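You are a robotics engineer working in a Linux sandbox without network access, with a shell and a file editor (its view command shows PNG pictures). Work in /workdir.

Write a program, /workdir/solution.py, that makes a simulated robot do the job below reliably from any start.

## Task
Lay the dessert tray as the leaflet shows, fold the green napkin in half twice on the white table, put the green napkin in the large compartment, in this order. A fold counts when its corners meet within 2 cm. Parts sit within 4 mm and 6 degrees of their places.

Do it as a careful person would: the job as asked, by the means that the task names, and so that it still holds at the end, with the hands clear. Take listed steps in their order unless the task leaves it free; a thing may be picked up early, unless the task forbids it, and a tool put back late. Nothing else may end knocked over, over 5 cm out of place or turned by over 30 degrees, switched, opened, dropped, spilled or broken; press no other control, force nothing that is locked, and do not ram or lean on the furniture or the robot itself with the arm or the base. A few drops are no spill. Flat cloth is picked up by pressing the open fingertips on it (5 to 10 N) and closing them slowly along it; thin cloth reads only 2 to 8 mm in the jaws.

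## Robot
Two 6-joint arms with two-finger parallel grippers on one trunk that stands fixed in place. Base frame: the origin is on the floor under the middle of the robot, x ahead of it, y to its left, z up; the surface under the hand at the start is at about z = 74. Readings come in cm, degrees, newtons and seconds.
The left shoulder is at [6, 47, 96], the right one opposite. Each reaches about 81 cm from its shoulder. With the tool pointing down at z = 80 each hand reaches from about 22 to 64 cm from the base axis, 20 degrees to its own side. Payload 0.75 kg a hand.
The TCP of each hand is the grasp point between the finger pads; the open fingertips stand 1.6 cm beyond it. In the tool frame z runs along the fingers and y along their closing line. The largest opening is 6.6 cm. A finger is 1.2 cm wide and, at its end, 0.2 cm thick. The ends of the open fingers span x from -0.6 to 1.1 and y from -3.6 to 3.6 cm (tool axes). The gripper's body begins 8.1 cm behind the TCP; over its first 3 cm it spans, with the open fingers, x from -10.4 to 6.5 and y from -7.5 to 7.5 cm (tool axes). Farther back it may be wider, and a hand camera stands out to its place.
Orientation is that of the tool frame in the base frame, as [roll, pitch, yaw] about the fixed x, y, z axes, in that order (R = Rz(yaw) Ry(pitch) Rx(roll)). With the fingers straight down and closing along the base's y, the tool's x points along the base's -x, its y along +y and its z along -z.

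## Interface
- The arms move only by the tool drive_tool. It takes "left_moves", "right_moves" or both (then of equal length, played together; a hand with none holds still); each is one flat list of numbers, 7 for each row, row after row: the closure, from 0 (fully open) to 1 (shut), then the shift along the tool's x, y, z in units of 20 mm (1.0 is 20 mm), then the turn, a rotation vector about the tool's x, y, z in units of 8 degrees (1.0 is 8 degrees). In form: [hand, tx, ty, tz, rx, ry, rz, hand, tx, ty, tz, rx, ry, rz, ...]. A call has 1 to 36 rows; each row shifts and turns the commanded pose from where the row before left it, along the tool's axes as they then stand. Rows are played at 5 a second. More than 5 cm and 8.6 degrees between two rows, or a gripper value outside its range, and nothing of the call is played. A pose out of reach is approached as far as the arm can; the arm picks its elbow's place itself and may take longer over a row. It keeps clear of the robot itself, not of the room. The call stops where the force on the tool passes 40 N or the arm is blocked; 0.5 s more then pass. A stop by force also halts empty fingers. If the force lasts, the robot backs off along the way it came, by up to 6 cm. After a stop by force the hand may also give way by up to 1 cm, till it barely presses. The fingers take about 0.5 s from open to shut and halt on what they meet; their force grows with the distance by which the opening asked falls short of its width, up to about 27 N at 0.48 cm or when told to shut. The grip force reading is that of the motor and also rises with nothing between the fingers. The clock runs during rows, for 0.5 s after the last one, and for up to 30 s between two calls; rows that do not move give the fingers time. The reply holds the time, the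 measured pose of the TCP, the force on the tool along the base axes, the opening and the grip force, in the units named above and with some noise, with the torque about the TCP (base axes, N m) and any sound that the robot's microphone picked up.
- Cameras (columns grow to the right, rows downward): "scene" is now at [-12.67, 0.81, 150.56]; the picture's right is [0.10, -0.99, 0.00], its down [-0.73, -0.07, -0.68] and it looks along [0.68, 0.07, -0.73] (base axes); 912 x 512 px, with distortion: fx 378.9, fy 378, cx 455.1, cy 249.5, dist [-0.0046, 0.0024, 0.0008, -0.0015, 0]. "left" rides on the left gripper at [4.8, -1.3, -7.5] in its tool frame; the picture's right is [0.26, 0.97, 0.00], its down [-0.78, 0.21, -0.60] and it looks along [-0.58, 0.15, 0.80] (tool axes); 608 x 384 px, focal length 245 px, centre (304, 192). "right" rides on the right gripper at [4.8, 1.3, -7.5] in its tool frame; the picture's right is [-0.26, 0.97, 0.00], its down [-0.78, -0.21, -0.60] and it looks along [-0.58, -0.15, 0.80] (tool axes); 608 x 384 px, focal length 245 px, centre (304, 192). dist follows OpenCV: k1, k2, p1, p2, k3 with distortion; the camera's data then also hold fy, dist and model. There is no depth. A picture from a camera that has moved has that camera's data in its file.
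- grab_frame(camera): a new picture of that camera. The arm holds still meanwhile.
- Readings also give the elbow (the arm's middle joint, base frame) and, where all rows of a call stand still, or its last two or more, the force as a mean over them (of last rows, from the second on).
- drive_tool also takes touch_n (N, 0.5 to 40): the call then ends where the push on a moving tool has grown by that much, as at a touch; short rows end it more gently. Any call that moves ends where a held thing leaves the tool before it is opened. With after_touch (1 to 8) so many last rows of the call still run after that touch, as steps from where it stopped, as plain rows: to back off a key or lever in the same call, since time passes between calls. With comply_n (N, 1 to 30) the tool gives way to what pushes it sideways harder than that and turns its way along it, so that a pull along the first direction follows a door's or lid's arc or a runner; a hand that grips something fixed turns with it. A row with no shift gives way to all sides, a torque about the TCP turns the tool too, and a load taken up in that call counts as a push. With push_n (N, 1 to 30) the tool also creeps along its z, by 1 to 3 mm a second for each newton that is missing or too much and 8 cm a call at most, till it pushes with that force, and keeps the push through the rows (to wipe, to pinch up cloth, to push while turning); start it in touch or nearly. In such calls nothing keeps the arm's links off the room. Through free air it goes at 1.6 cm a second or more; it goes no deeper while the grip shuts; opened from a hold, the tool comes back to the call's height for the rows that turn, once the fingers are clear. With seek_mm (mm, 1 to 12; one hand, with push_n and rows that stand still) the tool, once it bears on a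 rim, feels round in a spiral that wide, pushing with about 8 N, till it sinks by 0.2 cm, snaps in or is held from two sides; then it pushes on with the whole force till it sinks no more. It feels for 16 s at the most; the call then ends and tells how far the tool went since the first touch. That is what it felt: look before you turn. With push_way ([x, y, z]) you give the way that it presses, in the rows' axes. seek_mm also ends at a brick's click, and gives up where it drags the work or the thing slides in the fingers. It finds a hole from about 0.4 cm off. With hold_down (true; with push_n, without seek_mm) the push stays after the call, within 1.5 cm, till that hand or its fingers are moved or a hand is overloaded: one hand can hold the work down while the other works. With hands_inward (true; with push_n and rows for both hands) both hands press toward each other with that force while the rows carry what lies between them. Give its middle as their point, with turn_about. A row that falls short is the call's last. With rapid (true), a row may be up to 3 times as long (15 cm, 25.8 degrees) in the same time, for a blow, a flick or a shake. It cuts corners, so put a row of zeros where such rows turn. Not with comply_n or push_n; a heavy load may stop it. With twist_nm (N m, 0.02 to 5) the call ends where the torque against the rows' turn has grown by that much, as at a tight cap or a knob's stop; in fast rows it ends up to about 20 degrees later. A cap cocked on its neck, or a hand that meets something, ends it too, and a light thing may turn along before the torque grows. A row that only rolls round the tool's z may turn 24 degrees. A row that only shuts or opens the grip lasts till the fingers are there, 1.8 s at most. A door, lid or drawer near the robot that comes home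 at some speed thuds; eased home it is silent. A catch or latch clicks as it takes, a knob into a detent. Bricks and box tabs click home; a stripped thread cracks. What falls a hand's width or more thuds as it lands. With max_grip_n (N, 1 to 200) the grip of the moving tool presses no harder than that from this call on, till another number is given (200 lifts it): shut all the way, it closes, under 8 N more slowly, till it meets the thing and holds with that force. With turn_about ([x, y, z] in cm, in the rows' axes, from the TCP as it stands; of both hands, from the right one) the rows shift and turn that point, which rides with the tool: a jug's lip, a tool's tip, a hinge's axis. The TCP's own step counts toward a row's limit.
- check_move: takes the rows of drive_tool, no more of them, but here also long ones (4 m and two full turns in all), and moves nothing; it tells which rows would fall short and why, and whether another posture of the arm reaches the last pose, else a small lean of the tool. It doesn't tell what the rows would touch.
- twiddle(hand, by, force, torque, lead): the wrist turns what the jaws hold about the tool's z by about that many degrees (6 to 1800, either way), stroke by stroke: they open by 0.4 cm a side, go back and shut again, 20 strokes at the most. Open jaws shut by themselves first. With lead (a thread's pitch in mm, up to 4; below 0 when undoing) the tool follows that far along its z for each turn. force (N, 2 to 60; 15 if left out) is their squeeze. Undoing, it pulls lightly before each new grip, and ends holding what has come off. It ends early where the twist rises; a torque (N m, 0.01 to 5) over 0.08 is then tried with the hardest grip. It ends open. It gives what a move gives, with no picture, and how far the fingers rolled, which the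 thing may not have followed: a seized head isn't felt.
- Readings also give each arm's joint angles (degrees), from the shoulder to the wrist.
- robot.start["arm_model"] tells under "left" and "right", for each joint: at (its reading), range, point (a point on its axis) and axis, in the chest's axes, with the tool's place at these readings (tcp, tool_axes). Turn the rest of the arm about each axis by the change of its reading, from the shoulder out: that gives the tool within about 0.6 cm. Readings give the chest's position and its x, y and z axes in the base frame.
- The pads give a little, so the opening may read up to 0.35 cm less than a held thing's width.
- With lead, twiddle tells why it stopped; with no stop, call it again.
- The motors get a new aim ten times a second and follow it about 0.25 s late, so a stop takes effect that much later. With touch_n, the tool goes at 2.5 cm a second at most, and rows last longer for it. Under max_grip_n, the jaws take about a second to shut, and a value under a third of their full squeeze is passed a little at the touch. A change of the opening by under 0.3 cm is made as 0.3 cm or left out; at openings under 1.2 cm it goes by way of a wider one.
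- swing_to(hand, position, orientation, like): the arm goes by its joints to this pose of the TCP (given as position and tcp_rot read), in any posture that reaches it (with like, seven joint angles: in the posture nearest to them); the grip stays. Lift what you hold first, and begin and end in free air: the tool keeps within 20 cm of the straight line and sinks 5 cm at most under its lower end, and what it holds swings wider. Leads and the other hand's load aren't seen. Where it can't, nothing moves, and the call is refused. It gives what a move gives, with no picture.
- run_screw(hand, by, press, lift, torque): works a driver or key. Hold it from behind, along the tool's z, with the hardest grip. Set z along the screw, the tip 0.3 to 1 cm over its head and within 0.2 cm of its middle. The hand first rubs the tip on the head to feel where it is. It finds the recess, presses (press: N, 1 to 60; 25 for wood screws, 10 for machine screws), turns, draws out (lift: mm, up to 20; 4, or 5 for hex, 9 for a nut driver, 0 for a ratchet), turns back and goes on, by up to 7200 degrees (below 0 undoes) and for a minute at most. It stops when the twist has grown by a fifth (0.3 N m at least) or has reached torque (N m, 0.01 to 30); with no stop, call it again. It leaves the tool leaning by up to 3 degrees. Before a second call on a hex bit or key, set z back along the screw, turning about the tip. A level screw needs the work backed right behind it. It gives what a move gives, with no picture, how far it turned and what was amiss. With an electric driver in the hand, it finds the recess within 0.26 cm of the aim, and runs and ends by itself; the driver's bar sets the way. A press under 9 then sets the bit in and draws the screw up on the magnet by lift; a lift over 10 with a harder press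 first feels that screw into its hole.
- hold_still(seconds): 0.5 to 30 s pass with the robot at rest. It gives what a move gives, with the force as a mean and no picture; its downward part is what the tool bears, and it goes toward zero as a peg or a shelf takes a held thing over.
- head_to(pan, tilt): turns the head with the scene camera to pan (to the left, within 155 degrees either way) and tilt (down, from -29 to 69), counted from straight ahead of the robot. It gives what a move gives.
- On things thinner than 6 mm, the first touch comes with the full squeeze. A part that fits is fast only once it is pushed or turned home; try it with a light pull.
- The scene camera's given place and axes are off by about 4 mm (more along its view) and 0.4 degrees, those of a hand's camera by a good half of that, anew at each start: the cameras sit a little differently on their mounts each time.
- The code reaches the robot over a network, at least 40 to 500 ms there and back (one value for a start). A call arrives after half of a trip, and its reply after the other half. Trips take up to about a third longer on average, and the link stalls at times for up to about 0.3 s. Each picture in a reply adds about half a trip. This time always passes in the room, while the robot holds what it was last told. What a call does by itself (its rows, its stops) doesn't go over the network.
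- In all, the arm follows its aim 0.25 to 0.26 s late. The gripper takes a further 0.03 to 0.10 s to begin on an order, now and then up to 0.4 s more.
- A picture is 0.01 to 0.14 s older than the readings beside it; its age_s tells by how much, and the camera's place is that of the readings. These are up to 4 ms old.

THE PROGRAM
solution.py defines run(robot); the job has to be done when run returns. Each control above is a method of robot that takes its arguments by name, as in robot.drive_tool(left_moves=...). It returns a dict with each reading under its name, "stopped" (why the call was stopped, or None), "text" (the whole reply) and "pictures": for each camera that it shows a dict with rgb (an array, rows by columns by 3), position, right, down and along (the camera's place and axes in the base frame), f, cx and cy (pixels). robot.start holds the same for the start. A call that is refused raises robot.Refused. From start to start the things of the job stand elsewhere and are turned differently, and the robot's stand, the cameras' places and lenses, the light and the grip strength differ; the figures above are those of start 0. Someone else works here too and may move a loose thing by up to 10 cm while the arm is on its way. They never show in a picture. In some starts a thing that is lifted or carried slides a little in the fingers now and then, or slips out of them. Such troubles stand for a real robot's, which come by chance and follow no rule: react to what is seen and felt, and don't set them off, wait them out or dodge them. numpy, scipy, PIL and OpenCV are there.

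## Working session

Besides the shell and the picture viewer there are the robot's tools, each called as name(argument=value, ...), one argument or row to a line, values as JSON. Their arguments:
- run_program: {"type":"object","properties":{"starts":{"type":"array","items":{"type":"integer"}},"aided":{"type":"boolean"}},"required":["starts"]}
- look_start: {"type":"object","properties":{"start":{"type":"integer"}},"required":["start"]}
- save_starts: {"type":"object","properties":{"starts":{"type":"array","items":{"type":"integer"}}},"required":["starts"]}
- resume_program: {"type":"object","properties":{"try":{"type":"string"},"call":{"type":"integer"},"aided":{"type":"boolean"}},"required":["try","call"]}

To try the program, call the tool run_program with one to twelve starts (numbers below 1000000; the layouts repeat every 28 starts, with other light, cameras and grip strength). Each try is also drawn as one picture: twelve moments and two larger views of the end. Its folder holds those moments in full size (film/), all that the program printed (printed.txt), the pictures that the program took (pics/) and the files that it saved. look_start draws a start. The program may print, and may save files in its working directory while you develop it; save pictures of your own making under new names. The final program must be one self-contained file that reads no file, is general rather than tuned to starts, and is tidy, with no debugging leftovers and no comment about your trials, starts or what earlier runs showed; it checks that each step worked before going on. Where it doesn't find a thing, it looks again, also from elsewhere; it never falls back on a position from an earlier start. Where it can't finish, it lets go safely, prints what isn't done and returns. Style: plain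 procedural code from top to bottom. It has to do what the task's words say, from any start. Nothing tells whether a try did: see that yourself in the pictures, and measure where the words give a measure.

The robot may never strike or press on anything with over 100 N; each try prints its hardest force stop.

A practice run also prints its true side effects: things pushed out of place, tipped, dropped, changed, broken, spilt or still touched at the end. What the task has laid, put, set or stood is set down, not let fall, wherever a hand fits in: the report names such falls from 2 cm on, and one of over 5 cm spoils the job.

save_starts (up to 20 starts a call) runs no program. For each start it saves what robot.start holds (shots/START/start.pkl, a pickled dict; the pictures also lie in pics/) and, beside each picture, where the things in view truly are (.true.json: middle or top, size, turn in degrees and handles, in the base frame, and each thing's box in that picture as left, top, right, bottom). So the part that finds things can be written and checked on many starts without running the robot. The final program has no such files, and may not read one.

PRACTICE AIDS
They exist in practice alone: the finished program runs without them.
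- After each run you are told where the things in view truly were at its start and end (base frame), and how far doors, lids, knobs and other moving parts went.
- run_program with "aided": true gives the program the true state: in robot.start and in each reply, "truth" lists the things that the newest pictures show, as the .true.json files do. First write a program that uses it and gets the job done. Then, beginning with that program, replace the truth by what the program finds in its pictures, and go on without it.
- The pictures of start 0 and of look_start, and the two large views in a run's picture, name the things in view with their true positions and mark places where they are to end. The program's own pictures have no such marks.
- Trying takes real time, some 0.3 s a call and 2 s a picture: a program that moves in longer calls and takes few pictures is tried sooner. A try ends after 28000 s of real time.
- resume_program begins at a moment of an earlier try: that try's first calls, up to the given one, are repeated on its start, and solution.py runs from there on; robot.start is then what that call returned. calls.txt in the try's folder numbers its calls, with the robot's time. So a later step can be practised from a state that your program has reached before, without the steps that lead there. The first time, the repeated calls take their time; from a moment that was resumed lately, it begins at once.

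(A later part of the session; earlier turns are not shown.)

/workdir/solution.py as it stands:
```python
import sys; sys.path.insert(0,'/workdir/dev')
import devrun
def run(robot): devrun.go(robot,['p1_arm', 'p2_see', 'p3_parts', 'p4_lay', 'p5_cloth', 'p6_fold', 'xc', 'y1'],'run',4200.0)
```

```bash
cd /workdir/dev; cat p5_cloth.py
```

```text
# ---------------------------------------------------------------- seeing the napkin

SIZE = 33.4                                     # of the napkin
PINCH = 5.4                                     # opening from which cloth is pinched up
MARGIN = 1.0                                    # of cloth round each fingertip
PRESS = 0.4                                     # aiming so far under the table presses with 5 to 10 N
HAND_BODY = hand_points(0)[48:]
ANY_TURN = (0, 15, -15, 30, -30, 45, -45, 180, 150, -150)      # of the left hand from a corner's bisector
ALONG_SIDE = (-45,)                             # the jaws close along the napkin's side edge


def green_map(pic, z=TABLE + 0.2):
    green = from_above(pic, pic["green"] * (pic["fingers"] == 0), z) > 0.12
    return cv2.morphologyEx(np.uint8(green), cv2.MORPH_CLOSE, disc(0.75)) > 0


def cloth_map(pic, z=TABLE + 0.2):
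    """The cells of the table that the napkin covers in this picture."""
    labels = ndimage.label(green_map(pic, z))[0]
    return ndimage.binary_fill_holes(labels == 1 + np.bincount(labels.ravel(), minlength=2)[1:].argmax())


def find_napkin(z=TABLE + 0.2):
    """A scene picture with the empty hands out of the way, and the cells that the napkin covers in it."""
    park(*[hand for hand in SIDE if not holds_cloth(hand)])
    for pan in (0.0, 25.0, -25.0):
        turn_head(pan)
        L.tag='state'
        pic = look("scene")
        L.tag=''
        cloth = cloth_map(pic, z)
        if area(cloth) > 0.02:
            return pic, cloth
    raise Unfinished("the napkin is nowhere to be seen")


def outline(cloth):
    """Points round the cloth, a cell apart."""
    rings = cv2.findContours(np.uint8(cloth), cv2.RETR_EXTERNAL, cv2.CHAIN_APPROX_NONE)[0]
    ring = MAP_ORIGIN + CELL * max(rings, key=len)[:, 0, ::-1]
    ring = ndimage.gaussian_filter1d(ring, 1.2, axis=0, mode="wrap")
    length = np.cumsum(norm(ring - np.roll(ring, 1, 0)))
    return np.stack([np.interp(np.arange(0, length[-1], CELL), length, c, period=length[-1]) for c in ring.T], 1)


def corners_of(ring):
    """The outline's corners: place, way inward, and how far each is from being sharp and square."""
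    soft = ndimage.uniform_filter1d(ring, 5, axis=0, mode="wrap")
    a, b = np.roll(soft, 5, 0), np.roll(soft, -5, 0)
    u, v = unit(np.roll(soft, 14, 0) - a), unit(np.roll(soft, -14, 0) - b)
    angle = np.degrees(np.arctan2(cross(u, v), np.sum(u * v, 1))) * np.sign(-cross(ring, np.roll(ring, -1, 0)).sum()) % 360
    bend = norm(np.roll(ring, 10, 0) + np.roll(ring, -10, 0) - 2 * ring) * (angle < 150)
    found = []
    for k in np.flatnonzero((bend == ndimage.maximum_filter1d(bend, 17, mode="wrap")) & (bend > 1.5)):
        place = a[k] + u[k] * np.clip(cross(b[k] - a[k], v[k]) / cross(u[k], v[k]), -2, 0)
        found.append({"place": place, "inward": unit(u[k] + v[k]), "angle": angle[k], "index": k,
                      "blunt": norm(ring - place).min()})
    return found


def area(cloth):
    """How much of the table the napkin covers, as a share of its own size."""
    return cloth.sum() * (CELL / SIZE) ** 2


def square_of(cloth):
    """The middle, the sides, the heading and the fullness of the smallest rectangle round the cloth."""
    middle, sides, yaw = cv2.minAreaRect(np.float32(MAP_XY[cloth]))
    sides = np.array(sides[::-1] if round(yaw / 90) % 2 else sides)
    return np.array(middle), sides, yaw - 90 * round(yaw / 90), cloth.sum() * CELL ** 2 / np.prod(sides + CELL)


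def stripe(pic, cloth, through, way, reach=4.0):
    """The points, from edge to edge, of the napkin's white stripe that runs this way near that place."""
    F, aside, along = rot_z(way)[:2, :2], np.arange(-reach - 0.75, reach + 0.8, CELL), np.arange(-22, 22, 2 * CELL)
    points = through + np.stack(np.meshgrid(along, aside, indexing="ij"), -1) @ F.T
    pale = np.log(0.06 + sample(pic["rgb"][..., 0], project(pic, np.dstack([points, np.full(points.shape[:2], TABLE + 0.3)]))))
    points = points[:, 3:-3]
    score = np.clip(pale[:, 3:-3] - np.maximum(pale[:, :-6], pale[:, 6:]), 0, 0.4) * on_map(cloth, points)
    jump = 0.03 * (np.arange(score.shape[1])[:, None] - np.arange(score.shape[1])) ** 2
    for k in range(1, len(score)):
        score[k] += (score[k - 1] - jump).max(1)
    path = [score[-1].argmax()]
    for row in score[-2::-1]:
        path.append((row - jump[path[-1]]).argmax())
    line = ndimage.zoom(ndimage.gaussian_filter1d(points[np.arange(len(path)), path[::-1]], 1.5, axis=0), (4, 1), order=1)
    return line[on_map(cloth, line)]


# ---------------------------------------------------------------- handling cloth

def fingertips(hand):
    p, R = tcp(hand)
    return p + R @ TIPS


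def holds_cloth(*hands):
    return all(S["closure"][hand] == 1 and width(hand) > 0.05 for hand in hands)


def hand_pose(hand, place, yaw, level_tips=False, opening=0.0):
    """The cost and the pose of the most upright hand whose fingertips are at that place."""
    options = []
    for lean in (0, 10, -10, 20, -20, 30, -30, 40, 48, 56):
        R = tool_axes(yaw, lean, None if level_tips else bearing(hand, place))
        p = place - R @ TIPS + 0.47 * abs(R[2, 0]) * UP
        body, spare = p + hand_points(opening)[12:] @ R.T, ease(hand, p, R)
        blocked = spare < 0 or (body[:, 2] < on_map(S["relief"], body)).any()
        options.append(((lean / 30) ** 2 + 4 * np.exp(-spare / 10) + 1000 * blocked, (p, R)))
    return min(options, key=lambda option: option[0])


def plan_pinch(hand, cloth, corner, turns):
    """The cost, spot and yaw of the pinch nearest to a corner that has both fingertips well on the cloth."""
    depth = CELL * ndimage.distance_transform_edt(cloth)
    spots = MAP_XY[(norm(MAP_XY - corner["place"]) < 9) & (depth > MARGIN)]
    plans = [(1000, None, None)]
    for turn in turns:
        yaw = heading(corner["inward"]) + SIDE[hand] * turn
        tip = PINCH / 2 * rot_z(yaw)[:2, 1]
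        good = spots[np.minimum(on_map(depth, spots + tip), on_map(depth, spots - tip)) > MARGIN]
        if len(good):
            spot = good[norm(good - corner["place"]).argmin()]
            cost = hand_pose(hand, at(spot, TABLE), yaw, True, OPENING)[0]
            plans.append((cost + norm(spot - corner["place"]) / 2 + min(abs(turn) / 45, 2), spot, yaw))
    return min(plans, key=lambda plan: plan[0])


def hover(poses, cloth, opening=PINCH):
    """Bring the open hands over their poses; returns their pictures, or None if the napkin lies otherwise now."""
    for hand in poses:
        S["closure"][hand] = 1 - opening / OPENING
    travel({hand: within_reach(hand, p + 4.5 * UP - R[:, 2], R) for hand, (p, R) in poses.items()}, alone=False)
    L.tag='above'
    pics = {hand: look(hand) for hand in poses}
    L.tag=''
    for hand, pic in pics.items():
        tips = poses[hand][0] + poses[hand][1] @ TIPS
        shown = (from_above(pic, pic["fingers"], tips[2], 1) == 0) & (norm(MAP_XY - tips[:2]) < 12)
        differ = (green_map(pic, tips[2] + 0.2) != cloth) & shown
        note("differ", CELL * ndimage.distance_transform_edt(differ).max())
        if cv2.erode(np.uint8(differ), disc(2.75)).any():
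            return None
    return pics


def press_on(poses, depth=PRESS, exact=False):
    """Press the fingertips on the cloth."""
    move({hand: [(p + (1.2 if exact else 0.8) * UP, R)] for hand, (p, R) in poses.items()}, step=1.2, rest=1)
    for hand, (p, R) in poses.items() if exact else []:
        settle(hand, p + 0.7 * UP, -UP, within=0.1, press=1.4)
    free = {hand: S["reply"][hand + "_force"][2] for hand in poses}
    move({hand: [(p - depth * UP, R)] for hand, (p, R) in poses.items()}, step=0.5, rest=1)
    for _ in range(2):
        light = [hand for hand in poses if S["reply"][hand + "_force"][2] - free[hand] < 5]
        if light:
            drive({hand: [np.r_[S["closure"][hand], -0.2 * UP @ poses[hand][1], 0, 0, 0]] for hand in light})
    [note("press", hand, "lean", int(np.degrees(np.arcsin(-R[2, 0]))), "f", S["reply"][hand + "_force"][2] - free[hand], (fingertips(hand) - p - R @ TIPS) @ rot_z(heading(-R[:, 0]))) for hand, (p, R) in poses.items()]


def lift(hands, height):
    move({hand: [(tcp(hand)[0] + height * UP, tcp(hand)[1])] for hand in hands}, step=1.2)


def pinch(poses):
    """Press the open fingertips on the cloth and close them along it; tells whether it is held."""
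    press_on(poses)
    if set_jaws(poses, 0, 4):
        set_jaws(poses, 0)
    lift(poses, 2.4)
    return holds_cloth(*poses)


def take_corners(cloth, corners, turns):
    """Pinch up a corner with each of these hands; tells whether they are held."""
    poses = {}
    for hand, corner in corners.items():
        cost, spot, yaw = plan_pinch(hand, cloth, corner, turns)
        if cost >= 1000:
            return False
        S["twist"][hand] = wrap(yaw - heading(corner["inward"]))
        poses[hand] = hand_pose(hand, at(spot, TABLE), yaw, True, OPENING)[1]
    return bool(hover(poses, cloth)) and pinch(poses)


def hands_apart():
    return norm(fingertips("left") - fingertips("right"))


def let_go(*hands):
    """Lower what these hands hold to the table, open them and lift them clear."""
    high = [hand for hand in hands if holds_cloth(hand) and fingertips(hand)[2] > TABLE + 4]
    if high:
        guide([{hand: (at(np.maximum(fingertips(hand)[:2], [S["edge"] + 16, S["lane"] + 8]), z), heading(-tcp(hand)[1][:, 0]))
                for hand in high} for z in (fingertips(high[0])[2], TABLE + 3.5)])
    set_jaws(hands, PINCH, 3)
    move({hand: [within_reach(hand, tcp(hand)[0] + 5 * UP - 2 * tcp(hand)[1][:, 2], tcp(hand)[1])] for hand in hands}, step=1.5)


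def guide(stops, step=2.0, rest=1):
    """Take the fingertips through places; each stop gives a hand's place and yaw. Tells whether the cloth is kept."""
    routes = {hand: [hand_pose(hand, *stop[hand])[1] for stop in stops] for hand in stops[0]}
    move({hand: way(hand, *route[0]) + route[1:] for hand, route in routes.items()}, step, rest)
    return holds_cloth(*routes)


def find_room():
    """Note the y at which the right hand can work clear of the tray, and how far out both hands can go."""
    S["relief"] = cv2.dilate(relief(without=NAPKIN), disc(1.5))
    rows = (MAP_XY[:, 0, 0] > S["edge"] + 2) & (MAP_XY[:, 0, 0] < S["edge"] + 30)
    taken = (S["relief"][rows] > TABLE).any(0) & (MAP_XY[0, :, 1] < 0)
    S["lane"] = max(MAP_XY[0, taken, 1].max(initial=-99) + 6.5, -6.0)
    S["far"] = min(60, 45.5 + before_leaflet(np.linspace([50, -10], [50, 30])).min())


def trail():
    """Let the napkin hang from the left hand, then draw it out along the table, so that a corner trails."""
    start, out = np.array([S["edge"] + 7, S["lane"] + 2]), rot_z(68)[:2, 0]
    yaw = -100 + S["twist"]["left"]
    return (guide([{"left": (at(fingertips("left"), TABLE + 16), heading(-tcp("left")[1][:, 0]))}], 3.5, 0)
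            and guide([{"left": (at(start + 6 * out, TABLE + 42), yaw)}], 3.5, 3)
            and guide([{"left": (at(start + far * out, TABLE + z), yaw)} for far, z in ((0, 39), (17, 22), (35, 3), (38, 1))], 2.5))


def abreast(x, z, span):
    """A stop with both hands side by side, z above the table."""
    return {hand: (np.array([x, S["lane"] + span * (hand == "left"), TABLE + z]), -45 * SIDE[hand] + S["twist"][hand])
            for hand in SIDE}


def hang_and_lay(span, outward=True, release=True):
    """Lift the napkin with both hands, hold it taut and lay it down, away from the robot or toward it.

    Laid outward, the edge that hung free comes nearest. Laid inward, the pinched-up edge falls open as well.
    """
    lifted = {hand: (at(fingertips(hand), TABLE + 16), heading(-tcp(hand)[1][:, 0])) for hand in SIDE}
    if outward:
        first, last = S["edge"] + 1, min(S["edge"] + 31, S["far"] - 2)
    else:
        first, last = min(S["edge"] + 38, S["far"] + 2), S["edge"] + 5.5
    ok = guide([lifted], 3.0, 0) and guide([abreast(first + (last - first) / 15, 33, span)], 3.0, 3)
    path = [(0, 29), (0.05, 26.3), (0.23, 25), (0.43, 22), (0.65, 16), (0.87, 8), (1, 1.5)]
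    ok = ok and guide([abreast(first + share * (last - first), z, span) for share, z in path], 2.5)
    if ok and release:
        set_jaws(SIDE, PINCH, 2)
        guide([abreast(last + (2 if outward else -1), 6, span)], 1.5, 0)
    return ok


def middle_stripe(pic, cloth):
    """The stripe across the middle of the napkin, if that lies flat enough to be folded along it."""
    middle, sides, yaw, fullness = square_of(cloth)
    note("FLAT", middle, sides, yaw, fullness)
    if sides[0] < 27 or sides[1] < 31.5 or fullness < 0.85 or abs(yaw) > 20:
        return None
    F = rot_z(yaw)[:2, :2]
    lines = [stripe(pic, cloth, middle + (sides[0] / 2 - k * SIZE / 4) * F[:, 0], 90 + yaw, 2.75) for k in (3, 2, 1)]
    if min(len(line) for line in lines) < 200:
        return None
    chord, spacing = lines[1][-1] - lines[1][0], np.diff([line[[14, -15]] @ F[:, 0] for line in lines], axis=0)
    note("STRIPE", norm(chord), np.ptp(cross(lines[1], unit(chord))), heading(chord), spacing.ravel())
    straight = norm(chord) > 31.2 and np.ptp(cross(lines[1], unit(chord))) < 1.2
    return lines[1] if straight and abs(spacing - 8).max() < 1.6 else None


def fetch(cloth):
    """Bring the napkin to the middle of the table with the hand that reaches it better."""
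    depth = CELL * ndimage.distance_transform_edt(cloth)
    spots = [at(spot, TABLE + TRAY_FLOOR * on_tray(at(spot, 0))) for spot in MAP_XY[depth > min(3.5, 0.7 * depth.max())]]
    plans = [(*hand_pose(hand, spot, bearing(hand, spot), True, OPENING), hand)
             for hand in SIDE for spot in spots[::1 + len(spots) // 40]]
    cost, pose, hand = min(plans, key=lambda plan: plan[0])
    if cost >= 1000:
        raise Unfinished("the napkin is out of reach")
    if hover({hand: pose}, cloth) and pinch({hand: pose}):
        there = np.array([S["edge"] + 16, 14.0 - 4 * SIDE[hand]])
        guide([{hand: (at(place, TABLE + z), bearing(hand, place))}
               for place, z in ((fingertips(hand), 14), (at(pose[0], 0) * [0.9, 1, 1], 38), (there, 38), (there, 4))], 3.0)
    let_go(hand)


def take_next_corner(cloth, corners):
    """With the napkin held, take a further corner and lay the napkin down by both; tells whether that went well.

    The right hand takes the corner farthest from the left one; then the left hand changes to a corner next to that.
    """
    both = holds_cloth(*SIDE)
    hand, other, turns = ("left", "right", ALONG_SIDE) if both else ("right", "left", ANY_TURN)
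    costs = []
    for corner in corners:
        far = norm(corner["place"] - fingertips(other)[:2])
        costs.append((abs(far - 28) if both else -far) / 2 + abs(corner["angle"] - 90) / 10 + 2 * corner["blunt"]
                     + plan_pinch(hand, cloth, corner, turns)[0] / 2)
    if min(costs, default=100) >= 100 or area(cloth) > 0.52:
        return False
    if both:
        let_go(hand)
    return (take_corners(cloth, {hand: corners[np.argmin(costs)]}, turns)
            and hang_and_lay(min(hands_apart() + 2, 30 if both else 39), release=both))


def spread_out():
    """Open the napkin out; returns the cells that it covers and its middle stripe."""
    passes = [(0.58, False)]                    # still to be tried: how much of the napkin must show, and the way
    for _ in range(40):
        held = [hand for hand in SIDE if holds_cloth(hand)]
        pic, cloth = find_napkin()
        ring = outline(cloth)
        corners = [corner for corner in corners_of(ring)
                   if all(norm(corner["place"] - fingertips(hand)[:2]) > 12 for hand in held)]
        note("STATE", S["reply"]["t"], held, area(cloth), [(c['place'].round().tolist(), int(c['angle'])) for c in corners])
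        if held:
            if not take_next_corner(cloth, corners):
                let_go(*SIDE)
            continue
        line = middle_stripe(pic, cloth)
        if line is not None:
            return cloth, line
        near = {hand: {"place": ring[(ring @ [1, -SIDE[hand]]).argmin()], "inward": unit(np.array([1, -SIDE[hand]]))}
                for hand in SIDE}
        if (passes and area(cloth) > passes[0][0] and 24 < norm(near["left"]["place"] - near["right"]["place"]) < 36
                and all(plan_pinch(hand, cloth, near[hand], ALONG_SIDE)[0] < 100 for hand in SIDE)):
            outward = passes.pop(0)[1]
            if not (take_corners(cloth, near, ALONG_SIDE) and hang_and_lay(np.clip(hands_apart() + 2, 26, 30.3), outward)):
                let_go(*SIDE)
            continue
        passes = [(0.5, False), (0.68, True), (0.65, False)]
        tips = corners + [{"place": p, "inward": unit(ring.mean(0) - p)} for p in ring[::20]]
        costs = [plan_pinch("left", cloth, tip, ANY_TURN)[0] - norm(tip["place"] - ring.mean(0)) for tip in tips]
        if min(costs) > 100:
            fetch(cloth)
        elif not (take_corners(cloth, {"left": tips[np.argmin(costs)]}, ANY_TURN) and trail()):
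            let_go("left")
    raise Unfinished("the napkin could not be spread out")
```

```bash
cd /workdir/dev; cat p6_fold.py; cat y1.py; cat use.py; cat xc.py
```

```text
# ---------------------------------------------------------------- folding the napkin

SPAN = 30.0                                     # between the hands that hold the first fold
BORDER = 0.6                                    # a pale stripe runs along two of the napkin's edges
OVERLAP = {"left": 0.65, "right": -0.95}        # of the upper half: the second fold skews the halves the other way
LAG = np.array([-0.2, 0.75])                    # of the outermost corner, which has the longest way round the second fold
# How the first fold is laid down: share of the way still to go, height, roll of the hands.
LAYING = [(1, 17, 8), (0.96, 15, 12), (0.8, 13.9, 20), (0.59, 13.1, 28), (0.43, 11.8, 36), (0.26, 9, 40), (0.09, 5, 40),
          (0, 1.5, 40)]
# How the left end is swung over: slant of the hinge, angle round it, distance from the middle, roll of the hand.
SWING = [(45, 45, 15, 25), (42, 90, 15, 0), (32, 120, 15, 0), (22, 135, 15, 0), (12, 147, 15, 0), (4, 160, 15, 15),
         (0, 172, 15.2, 30), (-0.5, 180, 15.3, 35)]


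def ridge_poses(hand, stops):
    """The poses with which a hand takes its end of a ridge through stops (middle, way, length, roll), or None."""
    poses, former, inward = [], None, -90 * SIDE[hand]
    for middle, along, span, wish in stops:
        options = []
        for lean, roll in itertools.product(range(-16, 49, 8), range(-50, 51, 10) if poses else [0]):
            F = rot_z(along - 90) @ rot_y(-roll)
            R = F @ tool_axes(inward, lean)
            p = middle + SIDE[hand] * span / 2 * F[:, 1] - R @ TIPS + 0.47 * abs(np.sin(np.radians(lean))) * UP
            spare, body = ease(hand, p, R), p + HAND_BODY @ R.T
            if spare > 0 and (body[:, 2] > on_map(S["relief"], body) + 0.5).all():
                cost = (lean / 40) ** 2 + ((roll - wish) / 25) ** 2 + 4 * np.exp(-spare / 8)
                options.append((cost + (((lean - former) / 20) ** 2 if poses else 0), lean, (p, R)))
        if not options:
            return None
        _, former, pose = min(options, key=lambda option: option[0])
        poses.append(pose)
    return poses


def stripe_offset(pic, place, along, reach):
    """How far beyond that place, seen from the robot, a stripe runs across; NaN if there is no cloth."""
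    line = (stripe(pic, green_map(pic), place, along, reach) - place) @ rot_z(along - 90)[:2, :2]
    offsets = line[abs(line[:, 1]) < 1.0, 0]
    return np.median(offsets) if len(offsets) else np.nan


def pale_side(pics, cloth, way):
    """1 if the napkin's edge that faces this way has the pale border, -1 if the opposite one has, 0 if neither shows."""
    votes, ring, steps = [0.0], outline(cloth), np.arange(-1.5, 2.5, 0.05)
    for side in (1, -1):
        out = side * rot_z(way)[:2, 0]
        edge = ring[(abs(unit(np.roll(ring, 4, 0) - np.roll(ring, -4, 0)) @ out) < 0.35) & ((ring - ring.mean(0)) @ out > 0)]
        rays = edge[:, None] + steps[:, None] * out
        for pic in pics:
            pixels = project(pic, np.dstack([rays, np.full(rays.shape[:2], TABLE + 0.2)]))
            red, green = sample(pic["rgb"][..., 0], pixels), sample(pic["green"], pixels) > 0.2
            clear = ~sample(pic["fingers"], pixels, 1).any(1) & green[:, :5].all(1) & ~green[:, -20:].any(1)
            ends = len(steps) - green[clear, ::-1].argmax(1)
            if len(ends) > 5:                   # an edge that is tucked under shows no border either
                shade = np.median([ray[end + 8] / ray[end + 15] for ray, end in zip(red[clear], ends)])
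                note("shade", way, side, pic["camera"], len(ends), shade)
                votes.append(side * np.clip(0.86 - shade, -0.03 - 0.01 * side, 0.1))
    return np.sign(sum(votes))


def sweep_jaws(hand, opening, shift, count):
    """Work the jaws while the hand shifts by half as much, so that one finger stays in place."""
    step, closure = shift / count @ tcp(hand)[1] / 2, 1 - opening / OPENING
    rows = [np.r_[c, step, 0, 0, 0] for c in np.linspace(S["closure"][hand], closure, count + 1)[1:]]
    S["closure"][hand] = closure
    drive({hand: rows + [[closure, 0, 0, 0, 0, 0, 0]] * 3})


def even_out(hand, along, overlap):
    """Gather more cloth into the pinch till the stripes on both sides of the fingers are equally far from them."""
    out, (p, R) = rot_z(along - 90)[:, 0], tcp(hand)
    p = at(p, TABLE - (R @ TIPS)[2] + 0.47 * abs(R[2, 0]))
    for allowed in (0.7, 0.8, 0.9, 1.0, 1.1):
        move({hand: [(p + 0.5 * UP, R)]}, rest=1)
        L.tag='pinched'
        pic, tips = look(hand), fingertips(hand)
        L.tag=''
        both = [stripe_offset(pic, (tips + 5 * side * out)[:2], along, 3.25) for side in (1, -1)]
        excess = sum(both) - overlap
        note("EVEN", hand, np.array(both) + [5, -5], "excess", excess, "w", width(hand))
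        if not holds_cloth(hand) or not allowed < abs(excess) < 5:
            break
        shift = np.sign(excess) * (abs(excess) + 0.2) / 2 * out
        sweep_jaws(hand, 2 * norm(shift), shift, 2)
        move({hand: [(p + shift - 0.55 * UP, R)]}, step=0.5, rest=1)
        sweep_jaws(hand, 0, -shift, 4)
    return holds_cloth(hand) and abs(excess) <= allowed


def fold_once(cloth, line):
    """Lift the napkin by its middle stripe till the halves hang together, and lay them down on their side.

    Both hands keep hold of the fold, which ends nearest to the robot. Tells whether that went well.
    """
    spots = {hand: line[abs(norm(line - line[end]) - 1.5).argmin()] for hand, end in (("left", -1), ("right", 0))}
    middle, chord = (spots["left"] + spots["right"]) / 2, spots["left"] - spots["right"]
    along, end = heading(chord), np.array([max(36.5, S["edge"] + 5), max(12, S["lane"] + SPAN / 2)])
    stops = [(at(middle, TABLE), along, norm(chord), 0),
             (at(0.8 * middle + 0.2 * (end + [19, 0]), TABLE + 13), 0.8 * along + 18, SPAN, 0)]
    stops += [(at(end + [share * min(23, S["far"] - end[0]), 0], TABLE + z), 90, SPAN, roll) for share, z, roll in LAYING]
    poses = {hand: ridge_poses(hand, stops) for hand in SIDE}
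    note("FOLD", middle, norm(chord), along, S["far"], S["lane"], [bool(p) for p in poses.values()])
    pics = all(poses.values()) and hover({hand: poses[hand][0] for hand in SIDE}, cloth)
    offsets = {hand: stripe_offset(pics[hand], spots[hand], along, 2.5) if pics else np.nan for hand in SIDE}
    if np.isnan(sum(offsets.values())):
        return False
    S["border"] = BORDER * np.array([pale_side(pics.values(), cloth, way) for way in (along - 90, along)])
    overlap = {hand: OVERLAP[hand] - S["border"][0] for hand in SIDE}
    note("BORDER", S["border"], true_border())
    press_on({hand: (poses[hand][0][0] + (offsets[hand] - overlap[hand] / 2) * rot_z(along - 90)[:, 0], poses[hand][0][1])
              for hand in SIDE}, PRESS + 0.15, exact=True)
    set_jaws(SIDE, 0, 6)
    if not all([even_out(hand, along, overlap[hand]) for hand in SIDE]):
        return False
    lift(SIDE, 1.5)
    for leg, rest in ((slice(1, 3), 5), (slice(3, None), 1)):
        if holds_cloth(*SIDE):
            move({hand: poses[hand][leg] for hand in SIDE}, step=1.5, rest=rest)
    snapshot('strip', 'left', 'right', 'scene')
    return holds_cloth(*SIDE) and strip_is_even()


def strip_is_even():
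    """Tells whether the open edges of the folded napkin lie straight, a quarter's length beyond the top stripe."""
    pic, cloth = find_napkin()
    middle = (fingertips("left") + fingertips("right"))[:2] / 2
    line = stripe(pic, cloth, middle + [6, 0], 90, 3.0) - middle
    line = line[abs(line[:, 1]) < 11]
    if len(line) < 100:
        return False
    ys = np.linspace(-14.5, 14.5, 15)
    ends = np.array([CELL * np.flatnonzero(on_map(cloth, middle + [0, y] + np.outer(np.arange(90), [CELL, 0]))).max(initial=0)
                     for y in ys])
    beyond = ends - np.polyval(np.polyfit(line[:, 1], line[:, 0], 1), ys)
    note("STRIP", ends[[0, 7, -1]], beyond.round(1))
    return 6.8 < beyond.min() and beyond.max() < 10.2 and abs(ends[0] - ends[-1]) < 2.0


def swing_pose(middle, slant, angle, distance, roll):
    hinge = rot_z(slant) @ rot_x(angle) @ rot_z(-slant)
    tips = at(middle, TABLE) + distance * hinge @ rot_z(80)[:, 0]
    tips[2] = max(tips[2], TABLE + 1.2)
    for lag in range(0, 90, 5):                 # the wrist cannot roll quite as far as the cloth turns
        R = rot_y(-roll) @ tool_axes(heading(-hinge[:, 1]) + lag, 10 * (slant < 44), bearing("left", tips))
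        if -120 < inverse("left", tips - R @ TIPS, R)[5] < 163:
            break
    return tips - R @ TIPS, R


def slip_off(hand, away):
    """Open the hand a little and draw it back off the fold."""
    set_jaws([hand], 2.0, 2)
    p, R = tcp(hand)
    move({hand: [(p - 5 * R[:, 2] - unit(at(R[:, 2], 0)), R), (p - 6 * R[:, 2] + away, R)]}, step=2.0)


def top_corner(pic, cloth, near, border):
    """Where the open corner of the uppermost layer lies, going by its two stripes; near is a guess."""
    corner = np.full(2, np.nan)
    for axis, sign in ((0, 1), (1, -1)):
        line = stripe(pic, cloth, near + SIZE / 4 * np.array([-1, 1]), 90 * (1 - axis), 3.0) - near
        along, aside = line[:, 1 - axis], line[:, axis]
        used = abs(sign * along - 6.5) < 5
        if used.sum() > 30:
            corner[axis] = np.polyval(np.polyfit(along[used], aside[used], 1), 2 * sign) + sign * SIZE / 4 + border[axis] / 2
    return near + corner


def fold_again():
    """Let go of the folded napkin's right end, and swing its left end over till the corners lie on each other."""
    middle = (fingertips("left") + fingertips("right"))[:2] / 2 - [2.2, 0]
    slip_off("right", [0, -22, 12])
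    goal = top_corner(*find_napkin(), middle + [SIZE / 2, -SIZE / 2], S["border"]) + LAG
    note("GOAL", goal - LAG, true_corners())
    shift, first = np.array([-0.5, S["border"][1]]), 0
    for _ in range(4):
        move({"left": [swing_pose(middle + shift * min(k / 4, 1), *SWING[k])
                       for k in [*range(len(SWING) - 2, first, -1)] * bool(first) + [*range(first, len(SWING))]]}, step=1.5)
        miss, first = goal - top_corner(*find_napkin(), goal, -S["border"]), 3
        note("SWUNG", shift, "miss", miss, "seen", goal - miss, true_corners())
        if not 0.5 < norm(miss) < 4:
            break
        shift = np.clip(shift + miss - [0, 0.6 * miss[0]], -2.5, 2.5)
    slip_off("left", [0, 0, 8])
    snapshot('square', 'left', 'scene')


def is_folded(cloth):
    _, sides, _, fullness = square_of(cloth)
    note("SQUARE", *square_of(cloth))
    return 14.5 < sides.min() and sides.max() < 18.8 and fullness > 0.85


# ---------------------------------------------------------------- putting the napkin on the tray

LOWER_TIP = TIPS + [0, 3.47, 0]                 # of the open hand that lies on its side
BITE = 3.0                                      # how far that fingertip slides under the napkin
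TRAILING = 13.0                                 # drawn by its edge, the napkin pivots this far behind the fingers


def side_pose(place, toward, slope, point=TIPS):
    """The cost and the pose of the right hand on its side, its fingers pointing about that way at about that slope."""
    options = []
    for steeper, lag, tilt in itertools.product(range(0, 50, 5), range(-45, 31, 5), (0, 10, 20)):
        R = rot_y(-tilt) @ rot_z(toward + lag) @ rot_y(slope + steeper - 90) @ tool_axes(90)
        p = place - R @ point
        body, spare = p + HAND_BODY @ R.T, min(ease("right", p, R), 100 - inverse("right", p, R)[5])
        blocked = spare < 0 or (body[:, 2] < on_map(S["relief"], body) + 1).any()
        cost = (steeper / 15) ** 2 + (lag / 15) ** 2 + (tilt / 8) ** 2 + 4 * np.exp(-spare / 8)
        options.append((cost + 1000 * blocked, (p, R)))
    return min(options, key=lambda option: option[0])


def green_share(pic, places):
    """The share of these places on the table, as far as the picture shows them, that the napkin covers."""
    pixels = project(pic, places + 0.3 * UP)
    shown = sample(pic["fingers"], pixels, 1) == 0
    return np.sum((sample(pic["green"], pixels) > 0.1) & shown, -1) / np.maximum(shown.sum(-1), 1)


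def scoop(cloth, attempt):
    """Slide one finger under the folded napkin's near edge and lift it; tells whether all the layers are held."""
    middle, sides, yaw, _ = square_of(cloth)
    inward, aside = rot_z(yaw).T[:2]
    edge = at(middle, TABLE) - sides[0] / 2 * inward + (0, 1.5, -1.5)[attempt % 3] * aside
    cost, (p, R) = side_pose(edge, yaw + 8, np.interp(edge[0], (31, 37), (46, 34)) + S["steeper"], LOWER_TIP)
    note("SCOOP", cost, edge, R[:, 2])
    if cost > 6:
        shift = np.clip([max(35, S["edge"] + 4), S["lane"] + 9, TABLE] - edge, -6, 6)
        nudge(cloth, at(middle, TABLE) + 3 * unit(shift), shift)
        return False
    S["closure"]["right"] = 0.0
    travel({"right": side_pose(edge + 10 * UP, yaw + 8, 70)[1]})
    if move({"right": [(p - 1.2 * inward + 2.5 * UP, R)]}, step=2.0, rest=1):
        S["steeper"] += 4
        return False
    depths = np.arange(-2.5, 4, 0.1)
    grid = edge + depths[:, None, None] * inward + np.linspace(-3, 1, 9)[:, None] * aside
    L.tag='gathered'
    covered = green_share(look("right"), grid) > 0.5
    L.tag=''
    note("edge at", depths[covered.argmax()], covered.mean())
    if covered[:5].any() or covered[-15:].mean() < 0.7:
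        return False
    p = p + (depths[covered.argmax()] - 0.2) * inward
    move({"right": [(p - 1.2 * inward + 0.8 * UP, R), (p - 1.2 * inward - 0.3 * UP, R)]}, step=0.6, rest=1)
    note("low", S["reply"]["right_force"], tcp("right")[0] - p)
    move({"right": [(p - 0.6 * inward - 0.35 * UP, R), (p + BITE * inward - 0.3 * UP, R)]}, step=0.4)
    set_jaws(["right"], 0, 5)
    move({"right": [(at(fingertips("right") + inward, TABLE + 7) - R @ TIPS, R)]}, step=1.2, rest=1)
    L.tag='gathered'
    left_lying = green_share(look("right"), grid[covered.argmax() + 5:][:25]).mean()
    L.tag=''
    note("GATHER w", width("right"), "left lying", left_lying)
    if holds_cloth("right") and left_lying < 0.3:
        return True
    move({"right": [(at(p + BITE * inward + R @ LOWER_TIP, TABLE + 1.4) - R @ TIPS, R)]}, step=1.2)
    slip_off("right", [0, 0, 8])
    return False


def tow(yaw):
    """Draw the napkin round and into the large compartment, with its front lifted over the rim."""
    pivot = fingertips("right")[:2] + (TRAILING - 2.5) * rot_z(yaw)[:2, 0]
    entry = rot_z(270 + np.clip(wrap(S["tray"][2], 90), -8, 10))[:2, 0]
    start, end = pivot - [0, 2.3], from_tray(COMPARTMENT)[:2] - 6.9 * entry
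    bend, length = end - 0.4 * norm(end - start) * entry, norm(end - start)
    first = heading(bend - start) % 360
    stops = [(pivot + t * (start - pivot), 180 + yaw + t * (first - 180 - yaw), 2.0) for t in np.linspace(0, 1, 8)]
    for t in np.r_[np.linspace(0, 1 - 5 / length, int(length / 2))[1:], 1 - 1 / length, 1]:
        a, b = start + t * (bend - start), bend + t * (end - bend)
        stops.append((a + t * (b - a), heading(b - a), np.interp((1 - t) * length, (0, 1, 5, 19, 23), (2.4, 6, 9, 9, 2))))
    plans = [side_pose(at(place + (TRAILING - 0.55 * (z - 2)) * rot_z(ahead)[:2, 0], TABLE + z), ahead + 183,
                       min(62 + 10 * k, 85)) for k, (place, ahead, z) in enumerate(stops)]
    note("TOW", pivot, end, first, np.array([plan[0] for plan in plans]).round(1))
    for leg in (plans[:8], plans[8:]):
        if holds_cloth("right"):
            move({"right": [pose for _, pose in leg]}, step=1.2, rest=1)
        snapshot('towed', 'right', 'scene')
    sweep_jaws("right", 3.6, at(1.8 * entry, 0.3), 3)
    p, R = tcp("right")
    move({"right": [(p + at(1.5 * entry, 1.5), R), (p + at(1.5 * entry, 7), R)]}, step=1.0)


def nudge(cloth, place, shift):
    """Press on the folded napkin and slide it as a whole."""
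    plans = [(*hand_pose(hand, place + 0.3 * UP, heading(shift) + turn, True, OPENING), hand)
             for hand in SIDE for turn in TURNS[::6]]
    cost, (p, R), hand = min(plans, key=lambda plan: plan[0])
    note("NUDGE", cost, hand, place, shift)
    if cost < 1000 and hover({hand: (p, R)}, cloth):
        move({hand: [(p + UP, R), (p - 0.2 * UP, R), (p - 0.2 * UP + shift, R), (p + 3 * UP + shift, R)]}, step=0.6)


def stow():
    """Bring the folded napkin into the large compartment; tells whether it lies there, still folded."""
    S["steeper"] = 0
    for attempt in range(9):
        take_stock([])
        _, cloth = find_napkin()
        if not on_tray(at(MAP_XY[cloth].mean(0), 0)):
            if not is_folded(cloth):
                return False
            slide_tray(S["berth"], 3.0)
            find_room()
            if scoop(cloth, attempt):
                tow(square_of(cloth)[2])
            continue
        _, cloth = find_napkin(TABLE + TRAY_FLOOR + 0.4)
        snapshot('stowed')
        points = in_tray(np.c_[MAP_XY[cloth], np.zeros(cloth.sum())])[:, :2] - COMPARTMENT[:2]
        note("INSIDE", points.min(0), points.max(0))
        if not is_folded(cloth) or abs(points).max() < 10.6:
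            return is_folded(cloth)
        off = rot_z(S["tray"][2]) @ at((points.min(0) + points.max(0)) / 2, 0)
        nudge(cloth, from_tray(COMPARTMENT) + off - 3 * unit(off), -off)
    return False


def do_napkin():
    find_room()
    for _ in range(8):
        if fold_once(*spread_out()):
            fold_again()
            if stow():
                return
        else:
            let_go(*SIDE)
    raise Unfinished("the napkin does not lie neatly folded in the large compartment")


# ---------------------------------------------------------------- the job

def put_right(names):
    """Lay again whichever of these parts has left its place."""
    for k, name in enumerate(names):
        if not still_sits(name):
            lay(name, names[k:])


def do_job():
    survey()
    home, names = S["tray"], list(PARTS)
    slide_tray(tray_for_laying())
    for k, name in enumerate(names):
        lay(name, names[k:])
    take_stock([])
    snapshot('laid')
    S["berth"] = tray_for_napkin(home)
    unturned = tray_pose(from_tray(COMPARTMENT, S["berth"]), home[2])
    slide_tray(unturned)
    slide_tray(S["berth"], 3.0)
    put_right(names)
    set_jaws(SIDE, OPENING, max_grip_n=200)
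    snapshot('laid')
    do_napkin()
    slide_tray(unturned, 8.0)
    slide_tray(home, 3.5)
    snapshot('laid')
    put_right(names)
    park(*SIDE)
    snapshot('laid')
    snapshot('stowed')


def give_up():
    """Set down whatever the hands hold, and take them clear."""
    for hand in SIDE:
        if S["closure"][hand] == 1:
            p, R = tcp(hand)
            move({hand: [(at(p, TABLE + TIP + 0.5), R)]}, step=0.4, touch_n=8)
            set_jaws([hand], min(width(hand) + 1.5, OPENING))
            lift([hand], 8)
    park(*SIDE)


def run(robot):
    begin(robot)
    try:
        do_job()
    except (Unfinished, robot.Refused) as trouble:
        print("Not done:", trouble)
        give_up()
def main(robot):
    if START==4:
        from_log(robot,'012_start4');take_stock([]);home=S['tray'];result()
        S["berth"] = tray_for_napkin(home)
        unturned = tray_pose(from_tray(COMPARTMENT, S["berth"]), home[2])
        slide_tray(unturned);slide_tray(S["berth"], 3.0);snapshot('laid');slide_tray(unturned, 8.0);slide_tray(home, 3.5);snapshot('laid')
        for n in PARTS: note(n,still_sits(n))
        result()
    else:
        restore(robot);S['berth']=S['tray'];note(tray_for_napkin(S['tray']));find_room()
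        note(fold_once(*spread_out()));fold_again();note(stow())
"""use.py x4 [main]: write the dev stub and check for undefined names"""
import sys,glob,dis,builtins,types,os,devrun
parts=[os.path.basename(f)[:-3] for f in sorted(glob.glob('/workdir/dev/p[0-9]*.py'))]+['xc']+sys.argv[1].split(',')
g=devrun.load(*parts)
def walk(c):
    for i in dis.get_instructions(c):
        if i.opname in('LOAD_GLOBAL','LOAD_NAME') and i.argval not in g and not hasattr(builtins,i.argval) and i.argval!='L': print('UNDEFINED',i.argval,c.co_name)
    for k in c.co_consts:
        if isinstance(k,types.CodeType): walk(k)
for v in g.values():
    if isinstance(v,types.FunctionType) and v.__globals__ is g: walk(v.__code__)
open('/workdir/solution.py','w').write(f"import sys; sys.path.insert(0,'/workdir/dev')\nimport devrun\ndef run(robot): devrun.go(robot,{parts},'{sys.argv[2] if len(sys.argv)>2 else 'main'}',{60*float(os.environ.get('MIN',8))})\n");print('ok',parts)
import pickle,glob,os,time
START=int(os.getcwd().split('start')[-1].split('_')[0]) if 'start' in os.getcwd() else 0
def restore(robot):
    f=f"/workdir/dev/ck/{START}_{robot.start['t']:.1f}.pkl"
    if os.path.exists(f): st=pickle.load(open(f,'rb'))
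    else:
        fs=glob.glob(f"/workdir/dev/ck/{START}_*.pkl");f=min(fs,key=lambda f:abs(float(f.split('_')[-1][:-4])-robot.start['t']));print('nearest',f,robot.start['t']);st=pickle.load(open(f,'rb'))
    S.update(st);S.update(robot=robot,reply=robot.start)
def ck(tag):
    if "/tmp/" in os.getcwd(): return
    r=S['robot'].hold_still(seconds=0.5);S['reply']=r
    pickle.dump({a:b for a,b in S.items() if a not in('robot','reply')},open(f"/workdir/dev/ck/{START}_{r['t']:.1f}.pkl",'wb'));note('CHECKPOINT',tag,r['t'])
def snapshot(tag,*cams):
    L.tag=tag
    for c in cams or ['scene']: S['robot'].grab_frame(camera=c)
    L.tag=''
    if NAPKIN not in L.truth: return
    t=L.truth[NAPKIN];C=np.array(t['own_corners']);D=norm(C[:,None]-C)
    if tag=='laid': result()
    elif tag=='strip':
        o=C[:,1].argsort();note('##',tag,'t',S['reply']['t'],'open',t['lies_open'],'R',(C[o[1]]-C[o[0]]).round(1),'L',(C[o[3]]-C[o[2]]).round(1),o)
    else: note('##',tag,'t',S['reply']['t'],'open',t['lies_open'],'gap',D.max(),'K',C.mean(0).round(1),(C-C.mean(0)).round(1).tolist(),'real',round(time.time()-L.t0))
    return C
def result():
    T=L.truth;t=T[TRAY];o=[]
    for n in PARTS:
        m=PARTS[n]['on'] if PARTS[n]['on']!=TRAY else n;e=(np.array(T[n]['centre'])-t['centre'])[:2]@rot_z(t['yaw'])[:2,:2]-PARTS[m]['place'][:2]
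        o+=[n[-3:],'%.0f,%.0f'%tuple(e*10),*(['y%d'%wrap(T[n]['yaw']-t['yaw'])] if n in(JUG,SPOON) else []),*(['TILT',T[n]['tilt']] if T[n]['tilt'] else [])]
    note('## parts t',S['reply']['t'],*o)
def from_log(robot,run):
    log=pickle.load(open(f'/workdir/runs/{run}/log.pkl','rb'));t=robot.start['t']
    e=min((e for e in log if e[0]=='pic'),key=lambda e:abs(e[4]['t']-t));print('from log',e[3]['n'],e[4]['t'],t)
    S.update(pickle.loads(e[3]['S']));S.update(robot=robot,reply=robot.start if 'left_position' in robot.start else e[4]);S.setdefault('twist',{})
def quick_start(robot):
    begin(robot);S.update(pickle.load(open(f'/workdir/dev/cal/{START}.pkl','rb')))
    overview();T=L.truth;S['tray']=np.r_[T[TRAY]['centre'][:2],T[TRAY]['yaw']]
    for k,n in list(enumerate([GLASS,JUG,LID,CHERRY,MACARON,SPOON]))*2:
        if k==0 and S['reply']['t']>8: overview()
        t=T[n];part=PARTS[n]
        if t["centre"][1]<(-20 if k<2 else -14) or t["centre"][1]>60 or on_tray(np.array(t["centre"])): continue
        pose=standing(at(t['centre'],TABLE),t['yaw']);o=[]
        for hand in SIDE:
            for lean in(0,20,40,55,-20,-40):
                for turn in ((0,180) if n==SPOON else range(0,360,20)):
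                    p,R=grasp_pose(n,pose,lean,turn);e=ease(hand,p,R);o.append((abs(lean)/20+4*np.exp(-e/10)+1000*(e<0),hand,p,R))
        c,hand,p,R=min(o,key=lambda c:c[0])
        park(*[h for h in SIDE if h!=hand])
        g=from_tray([(-7,0.5,-7,7.4,7.4,0)[k],(-8.5,-8.5,-15,-15,-8.5,-15)[k],0.8]) if hand=='right' else np.array([62-5*k,82,74.3])
        g=g+(p[2]-TABLE)*UP;Q=rot_z(bearing(hand,g)-bearing(hand,p))@R
        S['closure'][hand]=0.0
        move({hand:[(at(tcp(hand)[0],max(88,tcp(hand)[0][2])),tcp(hand)[1])]+[within_reach(hand,at(q,max(88,q[2])),Z) for q,Z in way(hand,p-7*R[:,2],R)]+[(p,R)]},step=4.5)
        grip(hand,20)
        move({hand:[within_reach(hand,at(p,88),R),within_reach(hand,at(g,88),Q),within_reach(hand,g,Q)]},step=4.5)
        set_jaws([hand],OPENING)
        if hand=='left': t['centre'][1]=80
    set_jaws(list(SIDE),OPENING,max_grip_n=200)
    note('cleared',S['reply']['t'],time.time()-L.t0)
def true_corners():
    return np.array(L.truth[NAPKIN]['own_corners'])[:,:2].round(1).tolist() if NAPKIN in L.truth else ''
def true_border():
    if NAPKIN not in L.truth: return ''
    C=np.array(L.truth[NAPKIN]['own_corners'])[:,:2];return np.sign(C[0]-C.mean(0))
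```

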